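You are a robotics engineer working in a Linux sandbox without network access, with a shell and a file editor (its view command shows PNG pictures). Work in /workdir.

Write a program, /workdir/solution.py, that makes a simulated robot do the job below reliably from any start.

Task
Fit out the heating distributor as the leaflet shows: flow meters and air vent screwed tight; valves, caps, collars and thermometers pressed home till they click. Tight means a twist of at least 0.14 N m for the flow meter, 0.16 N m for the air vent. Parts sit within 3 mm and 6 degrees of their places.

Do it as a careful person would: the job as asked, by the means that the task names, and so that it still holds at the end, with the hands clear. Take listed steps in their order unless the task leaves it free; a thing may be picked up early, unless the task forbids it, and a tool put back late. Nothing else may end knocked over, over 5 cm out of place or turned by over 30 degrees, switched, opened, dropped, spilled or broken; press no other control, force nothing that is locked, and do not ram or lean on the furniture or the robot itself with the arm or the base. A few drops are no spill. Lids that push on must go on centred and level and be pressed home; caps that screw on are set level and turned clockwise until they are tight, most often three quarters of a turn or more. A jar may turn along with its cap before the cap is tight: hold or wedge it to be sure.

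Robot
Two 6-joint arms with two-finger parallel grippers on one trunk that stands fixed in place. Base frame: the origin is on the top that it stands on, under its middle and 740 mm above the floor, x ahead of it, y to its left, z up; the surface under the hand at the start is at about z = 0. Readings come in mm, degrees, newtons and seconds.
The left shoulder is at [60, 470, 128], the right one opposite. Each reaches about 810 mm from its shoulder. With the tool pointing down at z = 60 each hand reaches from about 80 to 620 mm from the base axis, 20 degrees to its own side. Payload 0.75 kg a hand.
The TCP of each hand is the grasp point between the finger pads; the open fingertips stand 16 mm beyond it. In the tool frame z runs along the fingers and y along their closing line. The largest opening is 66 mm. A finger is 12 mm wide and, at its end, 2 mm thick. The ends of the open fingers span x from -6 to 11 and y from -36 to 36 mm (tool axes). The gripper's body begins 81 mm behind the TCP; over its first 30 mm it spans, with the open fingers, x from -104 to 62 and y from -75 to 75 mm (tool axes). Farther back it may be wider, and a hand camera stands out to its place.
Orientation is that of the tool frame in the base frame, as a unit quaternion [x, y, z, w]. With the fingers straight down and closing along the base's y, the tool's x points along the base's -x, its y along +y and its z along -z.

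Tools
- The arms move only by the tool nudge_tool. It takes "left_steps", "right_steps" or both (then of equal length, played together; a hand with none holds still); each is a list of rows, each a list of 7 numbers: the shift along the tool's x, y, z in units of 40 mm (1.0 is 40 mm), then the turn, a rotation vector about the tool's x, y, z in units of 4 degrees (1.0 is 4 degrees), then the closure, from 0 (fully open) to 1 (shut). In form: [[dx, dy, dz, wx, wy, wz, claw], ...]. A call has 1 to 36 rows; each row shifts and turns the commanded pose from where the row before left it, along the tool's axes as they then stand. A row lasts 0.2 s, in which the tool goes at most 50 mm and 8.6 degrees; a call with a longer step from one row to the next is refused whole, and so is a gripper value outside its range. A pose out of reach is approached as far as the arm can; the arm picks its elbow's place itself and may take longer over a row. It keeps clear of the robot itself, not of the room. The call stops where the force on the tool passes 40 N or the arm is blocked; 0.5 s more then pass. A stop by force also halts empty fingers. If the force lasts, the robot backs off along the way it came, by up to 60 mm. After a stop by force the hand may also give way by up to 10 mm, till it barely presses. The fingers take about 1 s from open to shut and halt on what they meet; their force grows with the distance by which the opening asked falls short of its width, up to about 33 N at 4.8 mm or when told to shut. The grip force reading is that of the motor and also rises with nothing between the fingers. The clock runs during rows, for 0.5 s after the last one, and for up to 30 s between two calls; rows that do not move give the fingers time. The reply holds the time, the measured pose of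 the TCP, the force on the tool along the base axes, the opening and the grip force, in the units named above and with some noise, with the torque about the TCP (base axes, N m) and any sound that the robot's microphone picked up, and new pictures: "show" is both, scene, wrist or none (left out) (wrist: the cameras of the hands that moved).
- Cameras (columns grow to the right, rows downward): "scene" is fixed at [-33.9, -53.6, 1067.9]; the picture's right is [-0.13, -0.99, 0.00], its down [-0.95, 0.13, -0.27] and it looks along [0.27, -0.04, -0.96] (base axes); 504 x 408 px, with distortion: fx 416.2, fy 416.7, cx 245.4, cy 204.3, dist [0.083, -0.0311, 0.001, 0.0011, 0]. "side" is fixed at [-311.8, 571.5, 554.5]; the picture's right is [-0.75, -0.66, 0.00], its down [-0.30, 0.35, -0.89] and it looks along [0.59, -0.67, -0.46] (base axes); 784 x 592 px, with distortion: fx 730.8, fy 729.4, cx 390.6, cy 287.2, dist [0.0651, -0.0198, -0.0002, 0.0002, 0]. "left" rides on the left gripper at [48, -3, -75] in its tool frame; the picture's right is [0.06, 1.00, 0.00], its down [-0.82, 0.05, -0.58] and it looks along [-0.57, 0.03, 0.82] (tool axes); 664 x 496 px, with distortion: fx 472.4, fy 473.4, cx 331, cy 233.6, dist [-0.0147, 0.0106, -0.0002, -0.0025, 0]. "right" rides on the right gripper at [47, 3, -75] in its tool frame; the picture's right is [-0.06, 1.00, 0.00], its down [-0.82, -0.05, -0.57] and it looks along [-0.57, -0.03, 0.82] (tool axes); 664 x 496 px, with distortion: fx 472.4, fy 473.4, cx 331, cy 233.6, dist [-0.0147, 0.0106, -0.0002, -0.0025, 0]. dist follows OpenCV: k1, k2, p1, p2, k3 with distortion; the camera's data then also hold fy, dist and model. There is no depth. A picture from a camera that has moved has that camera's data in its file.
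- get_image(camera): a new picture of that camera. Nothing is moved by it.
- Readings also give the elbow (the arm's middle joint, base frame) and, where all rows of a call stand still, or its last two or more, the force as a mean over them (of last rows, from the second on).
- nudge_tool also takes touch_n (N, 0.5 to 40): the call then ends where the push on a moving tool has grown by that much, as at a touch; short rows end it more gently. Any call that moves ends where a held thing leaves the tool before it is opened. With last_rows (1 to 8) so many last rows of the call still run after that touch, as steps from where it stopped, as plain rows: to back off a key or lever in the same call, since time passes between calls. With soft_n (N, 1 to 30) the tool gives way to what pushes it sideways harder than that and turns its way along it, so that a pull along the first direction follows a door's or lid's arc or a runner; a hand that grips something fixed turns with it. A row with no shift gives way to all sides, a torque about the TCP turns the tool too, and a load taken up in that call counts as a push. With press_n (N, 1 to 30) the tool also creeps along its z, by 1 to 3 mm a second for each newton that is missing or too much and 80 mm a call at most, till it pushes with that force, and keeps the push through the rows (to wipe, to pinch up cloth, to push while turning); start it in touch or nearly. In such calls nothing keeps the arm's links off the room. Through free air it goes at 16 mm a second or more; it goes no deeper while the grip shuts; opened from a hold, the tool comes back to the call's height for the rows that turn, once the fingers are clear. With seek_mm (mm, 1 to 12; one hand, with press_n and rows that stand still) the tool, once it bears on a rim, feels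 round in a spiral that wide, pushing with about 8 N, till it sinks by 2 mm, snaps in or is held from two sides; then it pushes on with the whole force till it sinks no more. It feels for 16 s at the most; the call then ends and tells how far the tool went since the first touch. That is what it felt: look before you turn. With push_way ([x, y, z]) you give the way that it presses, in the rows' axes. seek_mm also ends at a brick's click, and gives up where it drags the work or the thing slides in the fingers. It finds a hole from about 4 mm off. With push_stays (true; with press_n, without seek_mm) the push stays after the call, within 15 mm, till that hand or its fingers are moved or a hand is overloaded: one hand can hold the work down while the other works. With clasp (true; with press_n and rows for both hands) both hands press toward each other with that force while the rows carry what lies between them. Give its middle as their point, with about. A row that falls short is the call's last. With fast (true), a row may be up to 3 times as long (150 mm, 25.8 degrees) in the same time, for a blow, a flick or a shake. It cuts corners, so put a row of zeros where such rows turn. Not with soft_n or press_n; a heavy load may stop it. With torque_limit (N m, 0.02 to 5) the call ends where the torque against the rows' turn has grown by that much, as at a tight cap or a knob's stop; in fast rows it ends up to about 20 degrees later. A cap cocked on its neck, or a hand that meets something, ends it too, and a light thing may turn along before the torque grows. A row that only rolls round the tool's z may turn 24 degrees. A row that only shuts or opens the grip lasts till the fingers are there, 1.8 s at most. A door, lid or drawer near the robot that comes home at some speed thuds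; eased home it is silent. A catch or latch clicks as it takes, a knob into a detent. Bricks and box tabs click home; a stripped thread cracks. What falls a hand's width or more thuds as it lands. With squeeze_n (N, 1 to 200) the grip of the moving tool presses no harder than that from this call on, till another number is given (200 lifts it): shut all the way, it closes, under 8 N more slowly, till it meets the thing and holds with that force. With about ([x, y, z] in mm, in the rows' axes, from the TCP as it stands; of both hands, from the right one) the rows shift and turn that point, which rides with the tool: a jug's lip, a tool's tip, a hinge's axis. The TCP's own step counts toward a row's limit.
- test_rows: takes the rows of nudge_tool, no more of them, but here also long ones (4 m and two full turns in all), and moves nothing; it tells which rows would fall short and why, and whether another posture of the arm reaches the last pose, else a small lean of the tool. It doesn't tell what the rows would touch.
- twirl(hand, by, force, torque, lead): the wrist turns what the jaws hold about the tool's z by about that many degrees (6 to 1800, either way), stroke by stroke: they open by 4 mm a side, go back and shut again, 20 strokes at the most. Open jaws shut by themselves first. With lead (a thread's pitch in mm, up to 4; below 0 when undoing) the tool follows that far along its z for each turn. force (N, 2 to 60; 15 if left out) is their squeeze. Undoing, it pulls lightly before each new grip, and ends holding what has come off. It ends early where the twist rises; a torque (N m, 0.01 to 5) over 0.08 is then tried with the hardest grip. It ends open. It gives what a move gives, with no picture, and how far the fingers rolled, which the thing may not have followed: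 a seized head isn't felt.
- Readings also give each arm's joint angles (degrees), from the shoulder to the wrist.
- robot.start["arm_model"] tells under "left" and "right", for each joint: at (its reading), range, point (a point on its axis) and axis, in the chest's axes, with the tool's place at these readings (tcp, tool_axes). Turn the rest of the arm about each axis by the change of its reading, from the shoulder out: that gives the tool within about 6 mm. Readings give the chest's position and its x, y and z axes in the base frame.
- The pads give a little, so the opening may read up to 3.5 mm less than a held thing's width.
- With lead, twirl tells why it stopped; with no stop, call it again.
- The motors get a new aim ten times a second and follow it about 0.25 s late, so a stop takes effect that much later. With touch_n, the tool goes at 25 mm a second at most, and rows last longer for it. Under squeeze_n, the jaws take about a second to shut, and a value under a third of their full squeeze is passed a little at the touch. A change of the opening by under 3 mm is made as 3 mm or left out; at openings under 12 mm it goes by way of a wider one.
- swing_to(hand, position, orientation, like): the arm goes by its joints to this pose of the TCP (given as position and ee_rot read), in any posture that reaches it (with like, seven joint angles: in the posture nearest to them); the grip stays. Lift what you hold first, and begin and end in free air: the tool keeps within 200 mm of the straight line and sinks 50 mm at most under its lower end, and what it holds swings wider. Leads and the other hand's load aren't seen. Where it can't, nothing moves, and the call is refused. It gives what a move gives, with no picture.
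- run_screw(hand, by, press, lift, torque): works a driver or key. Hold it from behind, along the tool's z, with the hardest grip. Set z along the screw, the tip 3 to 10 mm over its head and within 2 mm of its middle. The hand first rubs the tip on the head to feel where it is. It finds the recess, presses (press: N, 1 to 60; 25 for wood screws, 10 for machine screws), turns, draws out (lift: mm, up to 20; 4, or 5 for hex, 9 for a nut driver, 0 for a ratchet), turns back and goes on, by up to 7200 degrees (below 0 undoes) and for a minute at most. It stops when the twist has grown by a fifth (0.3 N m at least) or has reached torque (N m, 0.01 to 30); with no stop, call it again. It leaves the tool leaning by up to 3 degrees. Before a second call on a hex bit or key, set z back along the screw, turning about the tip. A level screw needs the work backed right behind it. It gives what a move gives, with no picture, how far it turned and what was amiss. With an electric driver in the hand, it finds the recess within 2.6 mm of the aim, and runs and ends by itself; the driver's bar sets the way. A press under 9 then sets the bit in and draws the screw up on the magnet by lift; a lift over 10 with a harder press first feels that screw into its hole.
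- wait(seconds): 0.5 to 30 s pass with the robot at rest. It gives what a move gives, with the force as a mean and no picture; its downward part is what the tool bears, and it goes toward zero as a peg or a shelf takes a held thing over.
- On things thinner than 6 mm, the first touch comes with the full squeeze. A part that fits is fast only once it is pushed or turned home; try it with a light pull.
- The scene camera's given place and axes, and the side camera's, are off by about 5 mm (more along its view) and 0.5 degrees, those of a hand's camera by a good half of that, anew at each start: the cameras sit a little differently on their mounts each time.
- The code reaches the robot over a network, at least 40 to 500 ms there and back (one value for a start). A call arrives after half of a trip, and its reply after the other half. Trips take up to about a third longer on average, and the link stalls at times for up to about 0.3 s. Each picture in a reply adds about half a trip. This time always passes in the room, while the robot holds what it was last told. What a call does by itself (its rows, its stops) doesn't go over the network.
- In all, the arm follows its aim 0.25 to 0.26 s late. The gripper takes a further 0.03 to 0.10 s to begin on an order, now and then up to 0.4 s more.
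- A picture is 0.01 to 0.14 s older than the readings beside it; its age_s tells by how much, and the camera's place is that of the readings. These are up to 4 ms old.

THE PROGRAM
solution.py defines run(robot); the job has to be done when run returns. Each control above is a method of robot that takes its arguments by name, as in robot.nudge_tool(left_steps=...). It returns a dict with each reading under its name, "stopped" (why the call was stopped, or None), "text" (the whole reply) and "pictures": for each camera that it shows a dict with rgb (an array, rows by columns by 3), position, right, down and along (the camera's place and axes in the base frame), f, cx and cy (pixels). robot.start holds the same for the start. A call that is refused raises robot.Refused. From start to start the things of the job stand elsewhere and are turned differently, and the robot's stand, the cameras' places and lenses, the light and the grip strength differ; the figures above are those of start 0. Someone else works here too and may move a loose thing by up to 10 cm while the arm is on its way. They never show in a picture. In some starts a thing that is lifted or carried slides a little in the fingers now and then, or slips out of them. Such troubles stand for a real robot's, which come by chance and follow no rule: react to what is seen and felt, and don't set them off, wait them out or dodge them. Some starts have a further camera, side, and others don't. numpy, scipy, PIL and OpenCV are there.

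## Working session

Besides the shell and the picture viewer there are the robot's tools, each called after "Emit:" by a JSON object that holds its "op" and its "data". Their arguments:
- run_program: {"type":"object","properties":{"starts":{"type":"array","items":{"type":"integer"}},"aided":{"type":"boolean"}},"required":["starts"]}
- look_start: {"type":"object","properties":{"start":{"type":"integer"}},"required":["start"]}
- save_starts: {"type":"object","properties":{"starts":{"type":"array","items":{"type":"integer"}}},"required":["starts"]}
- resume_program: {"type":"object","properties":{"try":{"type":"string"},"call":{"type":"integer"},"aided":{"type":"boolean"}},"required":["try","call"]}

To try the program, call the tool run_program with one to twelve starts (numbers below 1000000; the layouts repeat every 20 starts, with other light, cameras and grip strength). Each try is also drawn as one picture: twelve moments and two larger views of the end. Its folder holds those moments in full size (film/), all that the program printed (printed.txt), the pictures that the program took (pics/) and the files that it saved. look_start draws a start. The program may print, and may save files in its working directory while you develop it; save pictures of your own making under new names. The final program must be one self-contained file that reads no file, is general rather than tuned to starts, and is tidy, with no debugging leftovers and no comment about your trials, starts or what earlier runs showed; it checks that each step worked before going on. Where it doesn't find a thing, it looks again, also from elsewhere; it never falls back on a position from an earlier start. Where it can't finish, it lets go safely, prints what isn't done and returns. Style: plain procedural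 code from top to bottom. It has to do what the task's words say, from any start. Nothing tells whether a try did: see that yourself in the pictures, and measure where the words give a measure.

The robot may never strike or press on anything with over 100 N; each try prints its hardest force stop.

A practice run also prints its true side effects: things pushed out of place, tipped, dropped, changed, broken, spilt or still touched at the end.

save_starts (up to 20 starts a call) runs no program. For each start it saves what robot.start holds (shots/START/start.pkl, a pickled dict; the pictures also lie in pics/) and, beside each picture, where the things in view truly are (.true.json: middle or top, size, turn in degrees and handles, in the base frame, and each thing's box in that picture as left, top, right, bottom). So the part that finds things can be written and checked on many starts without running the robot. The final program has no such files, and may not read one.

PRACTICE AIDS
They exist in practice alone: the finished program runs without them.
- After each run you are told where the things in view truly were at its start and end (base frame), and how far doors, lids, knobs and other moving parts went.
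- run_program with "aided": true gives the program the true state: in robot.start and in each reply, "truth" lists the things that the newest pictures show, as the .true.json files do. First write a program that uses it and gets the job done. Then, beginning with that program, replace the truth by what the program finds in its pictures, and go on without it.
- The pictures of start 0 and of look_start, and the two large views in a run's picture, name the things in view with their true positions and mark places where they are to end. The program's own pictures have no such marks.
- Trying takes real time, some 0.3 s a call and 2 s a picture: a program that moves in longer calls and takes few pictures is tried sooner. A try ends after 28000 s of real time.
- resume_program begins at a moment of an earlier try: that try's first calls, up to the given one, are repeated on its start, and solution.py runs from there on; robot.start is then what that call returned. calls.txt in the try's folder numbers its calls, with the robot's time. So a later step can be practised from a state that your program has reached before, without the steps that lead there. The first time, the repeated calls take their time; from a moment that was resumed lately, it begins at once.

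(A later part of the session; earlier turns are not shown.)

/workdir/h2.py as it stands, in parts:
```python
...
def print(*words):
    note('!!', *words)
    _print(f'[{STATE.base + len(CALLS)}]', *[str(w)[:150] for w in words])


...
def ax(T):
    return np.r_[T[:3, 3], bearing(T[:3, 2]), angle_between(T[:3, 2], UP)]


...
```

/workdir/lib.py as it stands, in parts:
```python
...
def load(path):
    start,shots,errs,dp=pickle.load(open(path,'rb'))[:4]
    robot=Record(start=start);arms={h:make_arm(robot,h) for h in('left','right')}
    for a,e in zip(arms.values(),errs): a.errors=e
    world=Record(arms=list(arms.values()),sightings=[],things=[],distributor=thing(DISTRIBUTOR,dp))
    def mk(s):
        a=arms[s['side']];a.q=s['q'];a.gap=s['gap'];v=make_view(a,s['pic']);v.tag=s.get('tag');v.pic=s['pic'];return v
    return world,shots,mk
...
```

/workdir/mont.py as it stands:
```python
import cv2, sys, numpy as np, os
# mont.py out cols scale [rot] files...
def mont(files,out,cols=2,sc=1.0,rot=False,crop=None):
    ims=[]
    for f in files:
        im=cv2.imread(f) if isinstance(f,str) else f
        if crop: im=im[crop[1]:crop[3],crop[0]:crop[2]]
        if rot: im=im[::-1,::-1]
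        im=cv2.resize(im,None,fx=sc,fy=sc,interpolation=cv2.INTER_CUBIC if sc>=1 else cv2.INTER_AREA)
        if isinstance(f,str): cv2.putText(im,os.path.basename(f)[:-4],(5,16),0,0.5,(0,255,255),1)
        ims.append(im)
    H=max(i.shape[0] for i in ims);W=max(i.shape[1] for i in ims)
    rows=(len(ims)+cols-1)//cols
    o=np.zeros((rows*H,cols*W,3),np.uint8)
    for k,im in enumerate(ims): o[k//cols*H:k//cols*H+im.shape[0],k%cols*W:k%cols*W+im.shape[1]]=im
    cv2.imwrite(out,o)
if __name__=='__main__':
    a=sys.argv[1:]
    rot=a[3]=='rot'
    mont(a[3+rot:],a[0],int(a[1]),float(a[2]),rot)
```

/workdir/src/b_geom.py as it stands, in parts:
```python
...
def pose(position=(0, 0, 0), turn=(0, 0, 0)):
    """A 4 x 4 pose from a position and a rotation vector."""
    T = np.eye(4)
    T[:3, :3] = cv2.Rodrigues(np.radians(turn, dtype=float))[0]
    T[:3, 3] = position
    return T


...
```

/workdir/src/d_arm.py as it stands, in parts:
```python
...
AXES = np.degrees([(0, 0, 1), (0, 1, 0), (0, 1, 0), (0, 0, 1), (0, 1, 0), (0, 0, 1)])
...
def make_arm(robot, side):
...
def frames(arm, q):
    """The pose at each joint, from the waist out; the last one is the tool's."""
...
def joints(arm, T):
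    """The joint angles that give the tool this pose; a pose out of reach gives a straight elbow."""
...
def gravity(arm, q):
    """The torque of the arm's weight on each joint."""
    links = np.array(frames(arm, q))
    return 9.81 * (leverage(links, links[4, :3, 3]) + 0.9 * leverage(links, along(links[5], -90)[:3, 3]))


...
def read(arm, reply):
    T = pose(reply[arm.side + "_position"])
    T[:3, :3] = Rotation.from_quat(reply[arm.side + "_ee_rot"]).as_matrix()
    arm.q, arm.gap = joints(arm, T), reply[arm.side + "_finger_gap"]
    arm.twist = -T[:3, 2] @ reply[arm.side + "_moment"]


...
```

```bash
cd /workdir; cat > t15.py <<'E'
from lib import *
def series(run):
    C=pickle.load(open(f'runs/{run}/calls.pkl','rb'));start=pickle.load(open(f'runs/{run}/log.pkl','rb'))[0]
    arms={s:make_arm(Record(start=start),s) for s in('left','right')};cmd={s:frames(a,a.q)[-1] for s,a in arms.items()};out=[];epoch={s:0 for s in arms}
    for k,c in enumerate(C):
        side='left' if 'left_steps' in c['args'] else 'right';arm=arms[side];q0=arm.q;path=[joints(arm,cmd[side])]
        for r in c['args'][side+'_steps']: cmd[side]=cmd[side]@pose(np.array(r[:3])*40,np.array(r[3:6])*4);path.append(joints(arm,cmd[side]))
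        read(arm,c['reply'])
        if c['reply']['stopped']: cmd[side]=frames(arm,arm.q)[-1];epoch[side]+=1;path=[arm.q]*2
        L=np.array(frames(arm,arm.q));ax=L[np.arange(6),:3,AXES.argmax(1)];F=np.array(c['reply'][side+'_contact_force']);M=np.array(c['reply'][side+'_moment'])
        tau=np.cross(ax,(L[-1,:3,3]-L[:,:3,3])/1000)@F+ax@M
        out.append(Record(k=k+1,side=side,q=arm.q,q0=q0,path=np.array(path),cmd=path[-1],g=gravity(arm,arm.q),tau=tau,epoch=epoch[side],belief=c['aims'][side=='right'],stopped=c['reply']['stopped'],F=F,arm=arm))
    return out
if __name__=='__main__':
  for s in series(sys.argv[1])[:int(sys.argv[2])]:
    print(s.k,s.side[0],s.epoch,'cmd-q',np.degrees(s.cmd-s.q),'last',np.sign(np.round(np.degrees(s.path[-1]-s.path[max(0,len(s.path)-5)]),1)).astype(int),'g',s.g[[1,2,4]],'tau',s.tau[[0,1,2,4]])
E
python3 t15.py 017_start1 72 | cut -c1-190
```

```text
1 l 0 cmd-q [ -0.22  -0.50   0.16   0.65  -0.14   0.09] last [ 1 -1  1  1 -1  1] g [  4.28   5.58  -0.00] tau [ -0.11  -0.07  -3.50  -1.81]
2 r 0 cmd-q [  1.20   0.62  -0.25  -1.19   0.04   1.11] last [-1  1  1  1  0 -1] g [  4.28   5.58  -0.00] tau [  0.46  -0.43  -0.15   0.34]
3 l 0 cmd-q [ -0.06   0.37  -0.44  -0.21  -0.35  -0.05] last [-1  1 -1  1 -1 -1] g [  7.60   5.74   0.15] tau [  0.40   1.40   4.87   3.16]
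4 l 0 cmd-q [  0.16   0.29  -0.37  -0.48  -0.14  -0.17] last [ 1  1 -1 -1  1 -1] g [  8.68   5.55  -0.04] tau [ -0.51   1.35   4.88   3.22]
5 l 0 cmd-q [  0.22  -1.51   0.48  -0.21  -0.57   0.22] last [ 1 -1  1  1 -1  1] g [  7.76   5.65   0.14] tau [ -0.12  -0.49  -4.56  -2.81]
6 l 0 cmd-q [ -0.12  -1.14  -0.03  -0.09  -0.23  -0.35] last [-1 -1  1  1 -1 -1] g [  7.42   5.76   0.44] tau [  0.46  -0.27  -4.44  -2.49]
7 l 0 cmd-q [ -0.03  -1.11   0.21  -0.40  -0.50   0.66] last [-1 -1  1  1 -1  1] g [  6.30   5.40   0.00] tau [ -1.20   1.23  -3.02  -1.61]
8 l 0 cmd-q [  0.37  -0.75  -0.63  -0.89   0.07   0.35] last [ 1 -1 -1 -1  1 -1] g [  6.30   5.83   0.35] tau [ -0.06   2.76   2.39   0.11]
9 l 0 cmd-q [ -0.00   0.81  -0.65  -0.11   0.14  -0.33] last [0 1 0 0 0 0] g [  7.18   5.38  -0.02] tau [ -0.90  -0.39   2.19   1.68]
10 l 0 cmd-q [ -0.01   0.59  -0.51  -0.24  -0.25   0.24] last [0 1 0 0 0 0] g [  7.54   5.42   0.03] tau [  1.14   0.70   4.11   2.26]
11 l 0 cmd-q [  0.03   0.22  -0.45  -0.16   0.06   0.34] last [ 0  1 -1  1  1  1] g [  9.52   5.32  -0.23] tau [  2.50   0.59   3.63   2.92]
12 l 0 cmd-q [ -0.78   0.78  -0.12   0.64  -0.02  -0.65] last [1 1 0 0 1 1] g [  4.37   5.62   0.03] tau [ -0.23  -0.59   0.37   0.68]
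13 r 0 cmd-q [ -0.04   0.73  -0.55   0.15   0.03  -0.18] last [ 1  1 -1 -1 -1  1] g [  8.07   5.73   0.15] tau [ -0.09   1.39   4.49   2.98]
14 r 0 cmd-q [ -0.19   0.74  -0.34   0.23   0.07   0.33] last [-1  1 -1  1  1  1] g [  9.34   5.53  -0.04] tau [ -0.57   1.84   5.34   3.79]
15 r 0 cmd-q [ -0.12  -1.51   0.36   0.10  -0.33  -0.35] last [-1 -1  1  1 -1 -1] g [  8.92   5.65   0.07] tau [ -0.15  -0.91  -5.33  -3.72]
16 r 0 cmd-q [ -0.01  -1.35   0.32   0.01  -0.16   0.11] last [ 1 -1  1 -1 -1  1] g [  8.60   5.83   0.38] tau [  0.04   0.45  -3.31  -2.43]
17 r 0 cmd-q [ -0.05  -0.88   0.11  -0.09  -0.40  -0.56] last [ 1 -1  1 -1 -1 -1] g [  7.41   5.51   0.03] tau [  1.50   1.02  -3.50  -1.97]
18 r 0 cmd-q [ -0.18   0.83  -0.77  -0.05   0.50   0.45] last [-1  1 -1  1  1  1] g [  7.80   5.67   0.26] tau [  0.92   1.17   3.83   2.08]
19 r 0 cmd-q [  0.12   0.81  -0.39  -0.20  -0.16   0.48] last [0 1 0 0 0 0] g [  8.33   5.52   0.01] tau [  0.52  -0.30   1.73   1.41]
20 r 0 cmd-q [  0.10   0.47  -0.04  -0.18  -0.02  -0.27] last [ 1  1 -1 -1  1 -1] g [  8.68   5.51   0.01] tau [ -1.91   0.86   4.43   2.78]
21 r 0 cmd-q [ -0.08   0.17   0.23   0.08  -0.19  -0.11] last [ 1  1 -1 -1  1 -1] g [  9.87   5.48  -0.10] tau [ -3.07   1.40   4.71   4.07]
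22 r 0 cmd-q [  0.44  -0.36   0.10  -0.43   0.06   0.80] last [-1 -1  1  1 -1  1] g [  4.93   5.56  -0.03] tau [  0.29  -0.13  -3.60  -1.71]
23 r 0 cmd-q [  1.30  -0.13   0.07  -0.91   0.47   1.32] last [-1 -1  1 -1  1  1] g [  3.65   5.55  -0.04] tau [  0.18  -0.24  -3.60  -2.38]
24 r 0 cmd-q [  0.81   0.66  -1.01  -1.10   0.56   0.95] last [-1  1 -1 -1  1  1] g [  4.27   5.56  -0.03] tau [ -0.05   0.59   3.69   1.40]
25 l 0 cmd-q [ -0.63  -0.38   0.29   0.13  -0.17  -0.06] last [-1 -1  1 -1 -1  0] g [  4.18   5.62   0.03] tau [  0.01  -0.26  -3.60  -1.53]
26 l 0 cmd-q [ -0.46  -0.15   0.08   0.44   0.04  -0.46] last [ 1 -1  1  1  1 -1] g [  3.28   5.60   0.02] tau [  0.18  -0.37  -3.49  -2.20]
27 l 0 cmd-q [ -0.31   0.92  -0.96   0.70  -0.23  -0.41] last [ 1  1 -1  1 -1  1] g [  4.37   5.62   0.03] tau [ -0.12   0.74   3.44   1.97]
28 r 0 cmd-q [ -0.13   0.67   0.28  -0.74   0.03   0.65] last [-1  1  1 -1 -1  1] g [  6.95   4.87  -0.07] tau [  0.59  -1.87  -2.00  -0.10]
29 r 0 cmd-q [ -0.20   0.76   0.39  -0.67  -0.08   0.22] last [-1  1  1  1 -1 -1] g [  6.92   4.60  -0.06] tau [  0.51  -1.97  -2.00  -0.07]
30 r 0 cmd-q [ -0.24   0.69   0.42  -1.04  -0.17   0.35] last [-1  1  1 -1 -1  0] g [  6.91   4.37  -0.06] tau [  0.26  -1.99  -1.71   0.07]
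31 r 0 cmd-q [ -0.19   0.64   0.27  -0.78   0.23   0.46] last [0 0 0 0 0 0] g [  6.91   4.37  -0.06] tau [  0.08  -1.90  -0.84   0.12]
32 r 0 cmd-q [ -0.02  -1.36  -0.72  -0.64   0.95   0.35] last [ 0 -1 -1  1  1 -1] g [  6.91   4.66  -0.05] tau [  0.30   2.81   1.69  -0.53]
33 r 0 cmd-q [ -0.08   0.71   0.24  -0.49   0.01   0.22] last [ 1  1  1  1 -1 -1] g [  5.31   4.53  -0.09] tau [ -0.06  -1.07  -0.87   0.51]
34 r 0 cmd-q [ -0.01   0.63   0.57  -0.74  -0.23   0.61] last [ 1  1  1 -1 -1  0] g [  5.22   3.97  -0.06] tau [ -0.30  -1.62  -1.49   0.26]
35 r 0 cmd-q [ -0.28  -0.04  -0.08  -0.67   0.22   0.52] last [-1 -1 -1  1  1 -1] g [  5.23   3.97  -0.06] tau [  0.22   0.25  -0.52  -0.11]
36 r 0 cmd-q [ -0.21  -0.12   0.06  -0.66   0.16   0.69] last [0 0 0 0 0 0] g [  5.24   3.97  -0.06] tau [ -0.07   0.54   0.59  -0.05]
37 r 0 cmd-q [ -0.11  -0.68  -0.65  -1.09   0.68   1.01] last [-1 -1 -1 -1  1  1] g [  5.25   4.45  -0.06] tau [  0.27   2.18   1.60  -0.59]
38 r 0 cmd-q [  0.32  -0.19  -0.12  -0.64   0.68   0.36] last [ 1 -1  1 -1  1 -1] g [  4.31   5.11  -0.04] tau [ -0.15  -0.00  -2.10  -1.86]
39 r 0 cmd-q [ -0.14   0.57   0.59  -0.04  -0.40  -0.40] last [-1  1  1 -1 -1  1] g [  4.52   2.95  -0.66] tau [  0.48  -1.06  -1.42   0.67]
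40 r 0 cmd-q [ -0.24   0.69   0.68  -0.38  -0.21  -0.20] last [-1  1  1 -1 -1  1] g [  4.44   2.54  -0.70] tau [  0.67  -1.63  -1.83   0.89]
41 r 0 cmd-q [ -0.40   0.88   0.47  -0.30  -0.43  -0.06] last [-1  1  1 -1 -1  1] g [  4.44   2.32  -0.72] tau [  0.33  -1.26  -0.96   0.92]
42 r 0 cmd-q [ -0.31   0.72   0.41  -0.14  -0.37  -0.12] last [0 0 0 0 0 0] g [  4.43   2.30  -0.72] tau [  0.01  -1.38  -0.19   1.11]
43 r 0 cmd-q [ -0.18  -0.95  -0.21   0.01   0.46  -0.67] last [-1 -1 -1  1  1 -1] g [  4.44   2.92  -0.66] tau [ -0.33   2.29   2.07  -1.46]
44 r 0 cmd-q [ -0.15   0.25   0.33   0.02  -0.36  -0.07] last [0 1 1 0 0 1] g [  9.71   5.44  -0.14] tau [ -2.43   0.31   3.54   3.14]
45 r 0 cmd-q [  0.02   0.15   0.82  -0.48  -0.38   0.17] last [ 1  1  1 -1 -1  1] g [  9.72   5.42  -0.15] tau [ -1.62  -0.01   2.46   2.46]
46 r 0 cmd-q [ -0.17   0.30   1.17  -0.33  -0.59   0.57] last [ 0  1  1 -1 -1  1] g [  9.78   5.38  -0.16] tau [  0.74  -2.04  -1.68  -0.15]
47 r 0 cmd-q [  0.08   0.35   0.82   0.06  -0.52  -0.01] last [ 0  1  1 -1 -1  1] g [  9.76   5.32  -0.19] tau [  0.84  -3.69  -2.95  -0.42]
48 r 0 cmd-q [ -0.26   0.37   0.01   0.38  -0.64  -0.10] last [-1  0 -1  1 -1 -1] g [  9.76   5.32  -0.19] tau [ -1.74  -1.04   3.40   3.68]
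49 r 0 cmd-q [  0.00  -0.91   0.60  -0.17  -0.28   0.31] last [ 1 -1  1 -1  1  1] g [  9.76   5.33  -0.18] tau [  1.46  -0.45  -2.75  -2.18]
50 r 0 cmd-q [ -0.01  -0.89   0.56  -0.21  -0.25   0.04] last [0 0 0 0 0 0] g [  9.76   5.32  -0.18] tau [  1.20  -0.78  -2.90  -2.11]
51 r 0 cmd-q [ -0.04  -1.71  -0.39   0.02   0.17  -0.10] last [ 1 -1 -1  1  1 -1] g [  9.72   5.42  -0.15] tau [ -0.28   3.88   2.15  -0.50]
52 r 0 cmd-q [ -0.05  -1.57   0.51  -0.30  -0.30  -0.16] last [ 1 -1  1 -1 -1 -1] g [ 10.01   5.52  -0.04] tau [ -0.11  -2.46  -6.14  -5.12]
53 r 0 cmd-q [  0.07  -1.50   0.31  -0.37  -0.13  -0.37] last [ 1 -1  1 -1 -1 -1] g [ 10.02   5.55  -0.04] tau [  0.26  -2.02  -6.02  -4.82]
54 r 0 cmd-q [ -0.04   0.61   0.55  -0.29  -0.15  -0.47] last [ 1  1  1 -1 -1 -1] g [ 10.04   5.54  -0.04] tau [ -0.11  -2.66  -2.14  -0.42]
55 r 0 cmd-q [ -0.21  -0.76   0.05  -0.26   0.05  -0.05] last [-1 -1 -1  1  1  1] g [ 10.05   5.54  -0.04] tau [  0.39   1.71   1.65   0.47]
56 r 0 cmd-q [ -0.12  -0.84   0.26  -0.17  -0.32  -0.06] last [0 0 0 0 0 0] g [ 10.05   5.54  -0.05] tau [  0.40  -0.44   1.12   1.16]
57 r 0 cmd-q [ -0.09  -0.70  -0.04  -0.28  -0.02   0.61] last [0 0 0 0 0 1] g [ 10.04   5.54  -0.04] tau [  0.02  -2.13  -3.92  -2.54]
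58 r 0 cmd-q [ -0.09  -0.66  -0.02  -0.29  -0.08   0.36] last [0 0 0 0 0 0] g [ 10.04   5.54  -0.04] tau [ -0.15   2.95   4.39   2.49]
59 r 0 cmd-q [ -0.14  -0.68   0.13  -0.12   0.03  -0.41] last [ 0  0  0  0  0 -1] g [ 10.05   5.54  -0.04] tau [ -0.41  -1.20  -2.39  -1.55]
60 r 0 cmd-q [ -0.18  -0.66   0.11   0.05   0.04  -0.35] last [0 0 0 0 0 0] g [ 10.04   5.54  -0.04] tau [ -0.21   0.42   2.72   2.27]
61 r 0 cmd-q [ -0.12  -0.64   0.04  -0.38   0.08   0.45] last [0 0 0 0 0 1] g [ 10.04   5.54  -0.04] tau [  0.64  -4.37  -6.29  -3.57]
62 r 0 cmd-q [ -0.16  -0.58  -0.04  -0.26   0.20   0.24] last [0 0 0 0 0 0] g [ 10.04   5.54  -0.04] tau [  0.32   2.02   2.85   1.54]
63 r 0 cmd-q [ -0.07  -0.57  -0.31  -0.18   0.47   0.10] last [ 0  0  0  0  0 -1] g [ 10.04   5.54  -0.04] tau [  0.29  -2.48  -5.06  -3.41]
64 r 0 cmd-q [ -0.07  -0.60  -0.27  -0.18   0.45   0.09] last [0 0 0 0 0 0] g [ 10.04   5.54  -0.04] tau [ -0.07  -0.38   0.35   0.40]
65 r 0 cmd-q [ -0.15  -0.50  -0.24  -0.25   0.33   0.94] last [0 0 0 0 0 1] g [ 10.03   5.54  -0.04] tau [ -0.12  -0.35   1.58   1.53]
66 r 0 cmd-q [ -0.15  -0.52  -0.18  -0.26   0.28   0.69] last [0 0 0 0 0 0] g [ 10.03   5.54  -0.04] tau [  0.30   1.54   1.78   0.84]
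67 r 0 cmd-q [ -0.07  -0.39  -0.48  -0.28   0.52   0.07] last [ 0  0  0  0  0 -1] g [ 10.03   5.54  -0.04] tau [  0.05  -2.02  -4.31  -2.92]
68 r 0 cmd-q [ -0.13  -0.44  -0.48  -0.19   0.49   0.15] last [0 0 0 0 0 0] g [ 10.03   5.54  -0.04] tau [  0.25   0.31  -0.11  -0.20]
69 r 1 cmd-q [  0.00   0.00   0.00   0.00   0.00   0.00] last [0 0 0 0 0 0] g [ 10.03   5.54  -0.04] tau [  0.12  -0.14   1.72   1.53]
70 r 1 cmd-q [  0.03   0.12  -0.22  -0.08   0.19   2.52] last [0 0 0 0 0 1] g [ 10.02   5.54  -0.04] tau [  0.52  -4.93  -6.90  -3.76]
71 r 1 cmd-q [  0.05   0.05  -0.07  -0.11  -0.25   1.37] last [0 0 0 0 0 0] g [ 10.02   5.54  -0.04] tau [ -0.16   2.66   5.53   3.75]
72 r 1 cmd-q [  0.03   0.54  -0.01  -0.06  -0.10   1.42] last [ 0  1 -1  1  1  0] g [ 10.07   5.51  -0.05] tau [  0.06   3.43   6.50   5.06]
```

```bash
cd /workdir; ls; wc -l src/*; cat build.sh; cat src/a_head.py src/b_geom.py src/c_shapes.py
```

```text
build.sh
ed.py
h0.py
h1.py
h2.py
k0.py
lib.py
mont.py
old
pics
runs
shots
solution.py
src
start0
t1.py
t10.py
t11.py
t12.py
t13.py
t14.py
t15.py
t2.py
t3.py
t4.py
t5.py
t6.py
t7.py
t8.py
t9.py
v
x1.py
x2.py
x3.py
x4.py
x5.py
x6.py
xc.py
   25 src/a_head.py
   72 src/b_geom.py
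  141 src/c_shapes.py
  190 src/d_arm.py
  231 src/e_vision.py
  157 src/f_room.py
  120 src/g_calib.py
  164 src/h_survey.py
  179 src/i_plan.py
  144 src/j_hands.py
  126 src/k_fasten.py
  139 src/m_job.py
 1688 total
#!/bin/sh
# build.sh [extra files] : concatenates the sources into solution.py
cd /workdir; cat src/[a-y]_*.py "$@" > solution.py
"""Fits out the heating distributor in the order of its leaflet.

The hand cameras find the distributor and calibrate both arms against it. Each part is then found,
picked, measured in the fingers, set into its seat, screwed or pressed home, and checked.
Lengths are in mm, forces in N, joint angles in radians and other angles in degrees.
"""
from itertools import product
from types import SimpleNamespace as Record

import cv2
import numpy as np
from scipy.optimize import least_squares
from scipy.spatial import ConvexHull
from scipy.spatial.transform import Rotation

UP = np.array([0.0, 0.0, 1.0])
RANDOM = np.random.default_rng(0)


class Setback(Exception):
    """A step did not go as planned, and is worth another try."""


class Failure(Exception):
    """The job cannot be finished."""


# ---------------------------------------------------------------- poses

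def pose(position=(0, 0, 0), turn=(0, 0, 0)):
    """A 4 x 4 pose from a position and a rotation vector."""
    T = np.eye(4)
    T[:3, :3] = cv2.Rodrigues(np.radians(turn, dtype=float))[0]
    T[:3, 3] = position
    return T


def inverse(T):
    out = np.eye(4)
    out[:3, :3] = T[:3, :3].T
    out[:3, 3] = -T[:3, :3].T @ T[:3, 3]
    return out


def apply(T, points):
    return np.asarray(points) @ T[:3, :3].T + T[:3, 3]


def raised(T, height):
    return pose((0, 0, height)) @ T


def along(T, distance):
    """The pose T shifted along its own z."""
    return T @ pose((0, 0, distance))


def difference(A, B):
    """The shift and the turn, in the outer frame's axes, that lead from pose A to pose B."""
    return np.r_[B[:3, 3] - A[:3, 3], Rotation.from_matrix(B[:3, :3] @ A[:3, :3].T).as_rotvec(degrees=True)]


def moved(T, by):
    """The pose T shifted by by[:3] and turned about its own origin by by[3:], in the outer frame's axes."""
    out = pose(turn=by[3:]) @ T
    out[:3, 3] = T[:3, 3] + by[:3]
    return out


def length(v):
    return np.linalg.norm(v, axis=-1)


def unit(v):
    return v / np.maximum(length(v), 1e-9)[..., None]


def angle_between(a, b):
    return np.degrees(np.arccos(np.clip(a @ b, -1, 1)))


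def bearing(v):
    return np.degrees(np.arctan2(v[1], v[0]))


def leaning(position, yaw, tilt):
    """A pose whose z leans from the vertical by tilt toward the direction yaw."""
    return pose(position, (0, 0, yaw)) @ pose(turn=(0, tilt, 0))


def hand_pose(position, yaw, tilt=0):
    """Fingers down and the camera looking toward yaw; a positive tilt lowers the camera's side."""
    return leaning(position, yaw, 180 - tilt)


def ramp(value, low, high):
    return np.clip((value - low) / (high - low), 0, 1)


# ---------------------------------------------------------------- shapes

PLAIN, BRASS, RED, BLUE, BLACK, WHITE = range(6)


def shape(name, solids, rings, lines=(), marks=()):
    """Solids are upright cylinders (x, y, bottom, top, radius, colour) and marks are flat ones that only
    give a colour. Rings (x, y, z, radius) and lines (two points each) are the edges seen in pictures."""
    solids = np.array(solids, float).reshape(-1, 6)
    return Record(name=name, solids=solids, rings=np.array(rings, float).reshape(-1, 4),
                  lines=np.array(lines, float).reshape(-1, 2, 3),
                  painted=np.vstack([solids, np.reshape(marks, (-1, 6))]))


def turned(name, solids, rings, marks=(), grip=(0, 0)):
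    """A shape that is round about its z. It is given from its foot up, and its origin is its middle.
    The fingers take it between the two heights of grip."""
    half = solids[-1][1] / 2
    solids, marks = ([(0, 0, low - half, high - half, *rest) for low, high, *rest in rows] for rows in (solids, marks))
    made = shape(name, solids, [(0, 0, z - half, radius) for z, radius in rings], marks=marks)
    made.half, made.width, made.grip = half, 2 * made.solids[:, 4].max(), np.subtract(grip, half)
    made.bare, made.nest = made, None
    return made


def thermometer(name, colour):
    return turned(name, [(0, 21.6, 3.7, PLAIN), (21.6, 31.6, 17.9, colour), (31.6, 33, 14, WHITE)],
                  [(0, 3.7), (21.6, 17.9), (31.6, 17.9), (33, 14)], grip=(21.6, 31.6))


def nest(height, radius, bore):
    return turned("nest", [(0, height, radius, BLACK)], [(0, radius), (height, radius), (height, bore)],
                  [(height, height + 0.1, bore, PLAIN)])


def joined(body, part, offset):
    """A shape with a part added to it."""
    shift = np.array([*offset, offset[2], 0, 0])
    marks = np.vstack([body.painted[len(body.solids):], part.painted[len(part.solids):] + shift])
    return shape(body.name, np.vstack([body.solids, part.solids + shift]),
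                 np.vstack([body.rings, part.rings + (*offset, 0)]), body.lines, marks)


def nested(part, ring, lift):
    """A part as it stands in its nest, with its foot that far over the tray."""
    down = ring.half - part.half - lift
    made = shape(part.name, np.vstack([ring.solids + (0, 0, down, down, 0, 0), part.solids]),
                 np.vstack([ring.rings[:2] + (0, 0, down, 0), part.rings]))
    made.half, made.bare, made.nest = part.half + lift, part, ring
    return made


FLOW_METER = turned("flow meter", [(0, 10, 7.85, BRASS), (10, 22, 13.4, BLACK), (22, 62, 7.5, PLAIN)],
                    [(0, 6.85), (1, 7.85), (10, 7.85), (10, 13.4), (22, 13.4), (22, 7.5), (33, 7.5), (39, 7.5),
                     (45, 7.5), (51, 7.5), (57, 7.5), (62, 7.2)], grip=(10, 22))
AIR_VENT = turned("air vent", [(0, 10, 5.7, BRASS), (10, 20, 9.5, BRASS), (20, 50, 14.9, BRASS), (50, 53, 13, BRASS),
                               (53, 61, 4.45, BLACK)],
                  [(0, 5.7), (20, 14.9), (50, 14.9), (53, 13), (53, 4.45), (61, 4.45)], grip=(27, 50))
COLLAR = turned("collar", [(0, 12, 16.9, RED)], [(0, 16.75), (0, 14), (12, 16.9), (12, 8.1)],
                [(12, 12.1, 8.1, PLAIN), (-0.1, 0, 8.1, PLAIN)], grip=(0.5, 12))
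VALVE = turned("valve insert", [(0, 18, 8.85, BRASS), (18, 28, 11.45, BRASS), (28, 34, 1.95, PLAIN)],
               [(0, 7.7), (5.2, 8.85), (6.7, 8.85), (11.2, 8.85), (12.7, 8.85), (18, 11.45), (28, 11.45), (34, 1.95)],
               grip=(18, 28))
CAP = turned("cap", [(0, 24.7, 16.2, BLUE), (24.7, 27, 14, BLUE)], [(0, 16.2), (0, 13.4), (24.7, 16), (27, 14)],
             grip=(5, 24.7))
RED_THERMOMETER = thermometer("red thermometer", RED)
BLUE_THERMOMETER = thermometer("blue thermometer", BLUE)
for part in (FLOW_METER, AIR_VENT, COLLAR, VALVE, CAP, RED_THERMOMETER, BLUE_THERMOMETER):
    part.tray = "left" if part.name in ("valve insert", "cap", "blue thermometer") else "right"
METER_NEST, VENT_NEST = nest(12, 12.7, 9.2), nest(12, 11, 7.5)
VALVE_NEST, STEM_NEST = nest(8, 13.7, 10.3), nest(22, 8.3, 5)

# The ways in which things rest on a tray: shape, tilt, height of the middle, the colour that gives them away,
# and how far the match has to exceed that of a more usual way.
RESTS = [(nested(FLOW_METER, METER_NEST, 2), 0, 33, BLACK, 0), (FLOW_METER, 99, 12, BRASS, 0), (FLOW_METER, 87, 15, BRASS, 0),
         (nested(AIR_VENT, VENT_NEST, 2), 0, 33, BRASS, 0), (AIR_VENT, 90, 15, BRASS, 0.05),
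         (nested(VALVE, VALVE_NEST, 0), 0, 17.5, BRASS, 0), (VALVE, 81, 12, BRASS, 0), (VALVE, 0, 17, BRASS, 0.05),
         (VALVE, 150, 16, BRASS, 0.1), (METER_NEST, 0, 6, BLACK, 0), (VALVE_NEST, 0, 4, BLACK, 0),
         (COLLAR, 0, 6, RED, 0), (COLLAR, 90, 17, RED, 0.1), (COLLAR, 180, 6, RED, 0.08),
         (CAP, 0, 13.5, BLUE, 0), (CAP, 90, 16, BLUE, 0.05), (CAP, 180, 13.5, BLUE, 0.08)]
for dial, tint in ((RED_THERMOMETER, RED), (BLUE_THERMOMETER, BLUE)):
    RESTS += [(nested(dial, STEM_NEST, 2), 0, 19, tint, 0), (dial, 56, 12, tint, 0.05), (dial, 90, 18, tint, 0.05),
              (dial, 180, 16.5, tint, 0.1)]

TRAY_FLOOR = 4
TRAY_SIZE = np.array([118.5, 131])      # from its middle
TRAY_RIMS = np.array([[(-118.5, -131, 0), (-114, 131, 12)], [(114, -131, 0), (118.5, 131, 12)],
                      [(-118.5, -131, 0), (118.5, -126.5, 12)], [(-118.5, 126.5, 0), (118.5, 131, 12)]])
TRAY_NESTS = {"left": [(0, 0), (0, 78), (0, -78), (70, 0)], "right": [(0, 0), (0, 78), (0, -78), (70, 78), (70, -78)]}

BAR_TOP = 73
MIDDLE = 85                 # height of the distributor's origin, which lies between its middle sockets
FLOW_BAR, RETURN_BAR = 40, -40
CIRCUITS, WELL_END, VENT_END = (56, 0, -56), 112, -112


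def distributor():
    solids, rings, lines, marks = [], [], [], []
    sockets = [(FLOW_BAR, y, 8.5, [(84, 13.45)]) for y in CIRCUITS]
    sockets += [(RETURN_BAR, y, 9.35, [(85.2, 15.9), (90, 13)]) for y in CIRCUITS]
    sockets += [(x, WELL_END, 4.25, [(94, 8.95)]) for x in (FLOW_BAR, RETURN_BAR)]
    sockets += [(FLOW_BAR, VENT_END, 6.4, [(84, 10.9)])]
    for x, y, bore, steps in sockets:
        low = BAR_TOP - MIDDLE
        rings.append((x, y, low, steps[0][1]))
        for top, radius in steps:
            solids.append((x, y, low, top - MIDDLE, radius, BRASS))
            low = top - MIDDLE
            rings.append((x, y, low, radius))
        rings.append((x, y, low, bore))
        marks.append((x, y, low, low + 0.1, bore, PLAIN))
    for x, colour in ((FLOW_BAR, RED), (RETURN_BAR, BLUE)):
        z = BAR_TOP - MIDDLE
        corners = [(x - 8.95, 73.5, z), (x + 8.95, 73.5, z), (x + 8.95, 99.5, z), (x - 8.95, 99.5, z)]
        lines += list(zip(corners, corners[1:] + corners[:1]))
        marks += [(x, y, z, z + 0.1, 8.7, colour) for y in (82.4, 90.6)]
    return shape("distributor", solids, rings, lines, marks)


DISTRIBUTOR = distributor()

# The hand in the tool frame. A finger is given by sections: z, x from and to, y from and to beyond half the gap.
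FINGER = np.array([(17, -1.3, 10.2, 0, 2.2), (0, -8, 13, 1, 9.5), (-31, -20.5, 22, 4, 24.5),
                   (-48, -27, 32, 5, 29), (-72, -20, 23, 7, 28)])
FINGER_EDGES = np.array([[(10.2, 0, 17), (-1.3, 0, 17)], [(-1.3, 0, 17), (-18.4, 4.6, -30)],
                         [(9.9, 5.8, 9), (15.9, 17.9, -20)]])
PALM = np.array([[(-34, -76, -105), (32, 76, -72)], [(32, -14, -112), (62, 14, -67)],
                 [(-115, -24, -145), (-30, 24, -94)], [(-38, -38, -235), (38, 38, -105)]])
WIDEST = 66


def both_sides(points, gap):
    """Points on one finger, placed on both fingers at that opening."""
    points = points + (0, gap / 2, 0)
    return np.concatenate([points, points * (1, -1, 1)])


def thing(kind, at):
    return Record(shape=kind, pose=at)
```

```bash
cd /workdir; cat src/d_arm.py
```

```text
# ---------------------------------------------------------------- arms

AXES = np.degrees([(0, 0, 1), (0, 1, 0), (0, 1, 0), (0, 0, 1), (0, 1, 0), (0, 0, 1)])
FRICTION = np.radians([0.17, 0.05, 0.05, 0.1, 0.2, 0.1])     # lag of each joint behind its command
SOFTNESS = np.radians([0, 0.125, 0.08, 0.1, 0.1, 0])         # further lag for each N m of gravity
LOWEST = np.radians([-150, -80, 16, -140, 14, -165])
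HIGHEST = np.radians([150, 75, 158, 140, 120, 165])


def make_arm(robot, side):
    model = robot.start["arm_model"][side]
    shoulder, elbow, wrist = np.array(model["point"])[[1, 3, 5]]
    links = [0, length(elbow - shoulder), length(wrist - elbow), 0, length(model["tcp"] - wrist), 0]
    arm = Record(side=side, shoulder=shoulder + robot.start["chest position"], links=links,
                 errors=np.zeros(19), sense=np.zeros(6), claw=0.0, held=None, parked=False, clicks=0)
    read(arm, robot.start)
    arm.aim = arm.q + lead(arm, arm.q)
    picture = robot.start["pictures"][side]
    lens = pose(picture["position"])
    lens[:3, :3] = Rotation.from_matrix(np.transpose([picture[k] for k in ("right", "down", "along")])).as_matrix()
    arm.drawn_mount = inverse(frames(arm, arm.q)[-1]) @ lens
    return arm


def frames(arm, q):
    """The pose at each joint, from the waist out; the last one is the tool's."""
    T, out = pose(arm.shoulder), []
    for angle, axis, link in zip(q, AXES, arm.links):
        T = T @ pose(turn=axis * angle)
        out.append(T)
        T = T.copy()
        T[:3, 3] += link * T[:3, 2]
    return out


def joints(arm, T):
    """The joint angles that give the tool this pose; a pose out of reach gives a straight elbow."""
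    _, upper, fore, _, hand, _ = arm.links
    wrist = T[:3, 3] - hand * T[:3, 2] - arm.shoulder
    span = length(wrist)
    waist = np.arctan2(wrist[1], wrist[0])
    bend = np.arccos(np.clip((span ** 2 - upper ** 2 - fore ** 2) / (2 * upper * fore), -1, 1))
    lean = np.arccos(wrist[2] / span) - np.arctan2(fore * np.sin(bend), upper + fore * np.cos(bend))
    R = leaning((0, 0, 0), np.degrees(waist), np.degrees(lean + bend))[:3, :3].T @ T[:3, :3]
    return np.array([waist, lean, bend, np.arctan2(R[1, 2], R[0, 2]), np.arccos(np.clip(R[2, 2], -1, 1)),
                     np.arctan2(R[2, 1], -R[2, 0])])


def within_limits(q):
    return bool(np.all((q > LOWEST) & (q < HIGHEST)))


def leverage(links, point):
    """The torque on each joint (N m) of one newton that pulls a point down."""
    return -1e-3 * np.cross(links[np.arange(6), :3, AXES.argmax(1)], point - links[:, :3, 3])[:, 2]


def gravity(arm, q):
    """The torque of the arm's weight on each joint."""
    links = np.array(frames(arm, q))
    return 9.81 * (leverage(links, links[4, :3, 3]) + 0.9 * leverage(links, along(links[5], -90)[:3, 3]))


def lead(arm, q):
    """How far the command has to lie ahead of joints that last moved in the sense arm.sense."""
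    load = SOFTNESS * gravity(arm, q)
    return arm.sense * (FRICTION + np.abs(load)) - load


def misreading(arm, q):
    """True joint angles less those that are read: a fixed part, and a part that grows with the load."""
    return np.radians(arm.errors[:6] + np.r_[0, arm.errors[6:10], 0] * gravity(arm, q))


def tool(arm, q=None):
    """Where the tool truly is at these joint readings."""
    q = arm.q if q is None else q
    return pose(arm.errors[10:13]) @ frames(arm, q + misreading(arm, q))[-1]


def mount(arm):
    """The hand camera's pose in the tool frame."""
    return moved(arm.drawn_mount, arm.errors[13:19])


def readings_for(arm, T):
    """The joint readings at which the tool truly has this pose."""
    q = joints(arm, pose(-arm.errors[10:13]) @ T)
    return q - misreading(arm, q - misreading(arm, q))


def read(arm, reply):
    T = pose(reply[arm.side + "_position"])
    T[:3, :3] = Rotation.from_quat(reply[arm.side + "_ee_rot"]).as_matrix()
    arm.q, arm.gap = joints(arm, T), reply[arm.side + "_finger_gap"]
    arm.twist = -T[:3, 2] @ reply[arm.side + "_moment"]


def send(robot, arm, steps, **options):
    """Play steps (shift and turn along the tool's axes) with the present closure."""
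    rows = [[*map(float, np.divide(step, (40, 40, 40, 4, 4, 4))), arm.claw] for step in steps]
    reply = robot.nudge_tool(**{arm.side + "_steps": rows}, **options)
    read(arm, reply)
    arm.parked = False
    arm.clicks += "snap" in reply.get("heard", "")
    if reply["stopped"]:
        arm.sense = np.zeros(6)
        arm.aim = arm.q + lead(arm, arm.q)
    return reply


def steer(robot, arm, aims, show="none", **options):
    """Command these joint angles one after the other, each in as few rows as it takes."""
    poses = [frames(arm, arm.aim)[-1]]
    for before, aim in zip([arm.aim, *aims], aims):
        step = difference(poses[-1], frames(arm, aim)[-1])
        rows = int(max(length(step[:3]) / 46, length(step[3:]) / 8)) + 1
        poses += [frames(arm, q)[-1] for q in np.linspace(before, aim, rows + 1)[1:]]
    steps = [difference(np.eye(4), inverse(A) @ B) for A, B in zip(poses, poses[1:])]
    arm.aim = aims[-1]
    for first in range(0, len(steps), 36):
        reply = send(robot, arm, steps[first:first + 36], show=show if first + 36 >= len(steps) else "none", **options)
        if reply["stopped"]:
            break
    return reply


def follow(robot, arm, path, free=True, **options):
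    """Lead the joints through these readings. After a move in free air the lag is known anew."""
    aims, before = [], arm.q
    for q in path:
        moving = np.abs(q - before) > np.radians(0.06)
        arm.sense, before = np.where(moving, np.sign(q - before), arm.sense), np.where(moving, q, before)
        aims.append(q + lead(arm, q))
    reply = steer(robot, arm, aims, **options)
    if free and not reply["stopped"]:
        arm.aim = arm.q + lead(arm, arm.q)
    return reply


def relax(robot, arm):
    """Take the strain out of the joints where they stand."""
    arm.sense = np.zeros(6)
    steer(robot, arm, list(np.linspace(arm.aim, arm.q + lead(arm, arm.q), 3)[1:]))


def joint_line(arm, start, end, pace=26):
    """Evenly turning joints, eased at both ends, with the tool going at most pace mm a row."""
    poses = [frames(arm, q)[-1] for q in np.linspace(start, end, 7)]
    steps = np.array([difference(A, B) for A, B in zip(poses, poses[1:])])
    rows = 6 * max(length(steps[:, :3]).max() / pace, length(steps[:, 3:]).max() / 6.5)
    count = int(np.ceil(rows)) + 2
    speeds = np.minimum(1, (np.minimum(np.arange(count), np.arange(count)[::-1]) + 1) / 3)
    return list(start + (np.cumsum(speeds) / speeds.sum())[:, None] * (end - start))


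def straight_line(arm, start, end, pace):
    """The joint readings that take the tool straight from one pose to another."""
    step = difference(start, end)
    count = max(1, int(np.ceil(max(length(step[:3]) / pace, length(step[3:]) / 4))))
    return [readings_for(arm, moved(start, step * (k + 1) / count)) for k in range(count)]


def unhindered(reply):
    if reply["stopped"]:
        raise Setback("the arm was stopped: " + reply["stopped"])
    return reply


def glide(robot, arm, goal, pace=8, **options):
    return unhindered(follow(robot, arm, straight_line(arm, tool(arm), goal, pace), **options))


def run_up(arm, goal, onward):
    """Readings that end just short of a pose, with each joint's friction taken up for the move that follows."""
    q = readings_for(arm, goal)
    sense = np.where(readings_for(arm, onward) >= q, 1, -1)
    return [q - sense * share * np.radians([0.5, 0.4, 0.5, 0.8, 0.8, 0.8]) for share in (1, 0.7, 0.4, 0.4, 0.4)]


def open_to(arm, gap):
    """Set the opening that the fingers take in the next move."""
    arm.claw = float(np.clip(1 - gap / WIDEST, 0, 1))


def set_gap(robot, arm, gap, **options):
    open_to(arm, gap)
    return send(robot, arm, np.zeros((1, 6)), **options)
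```

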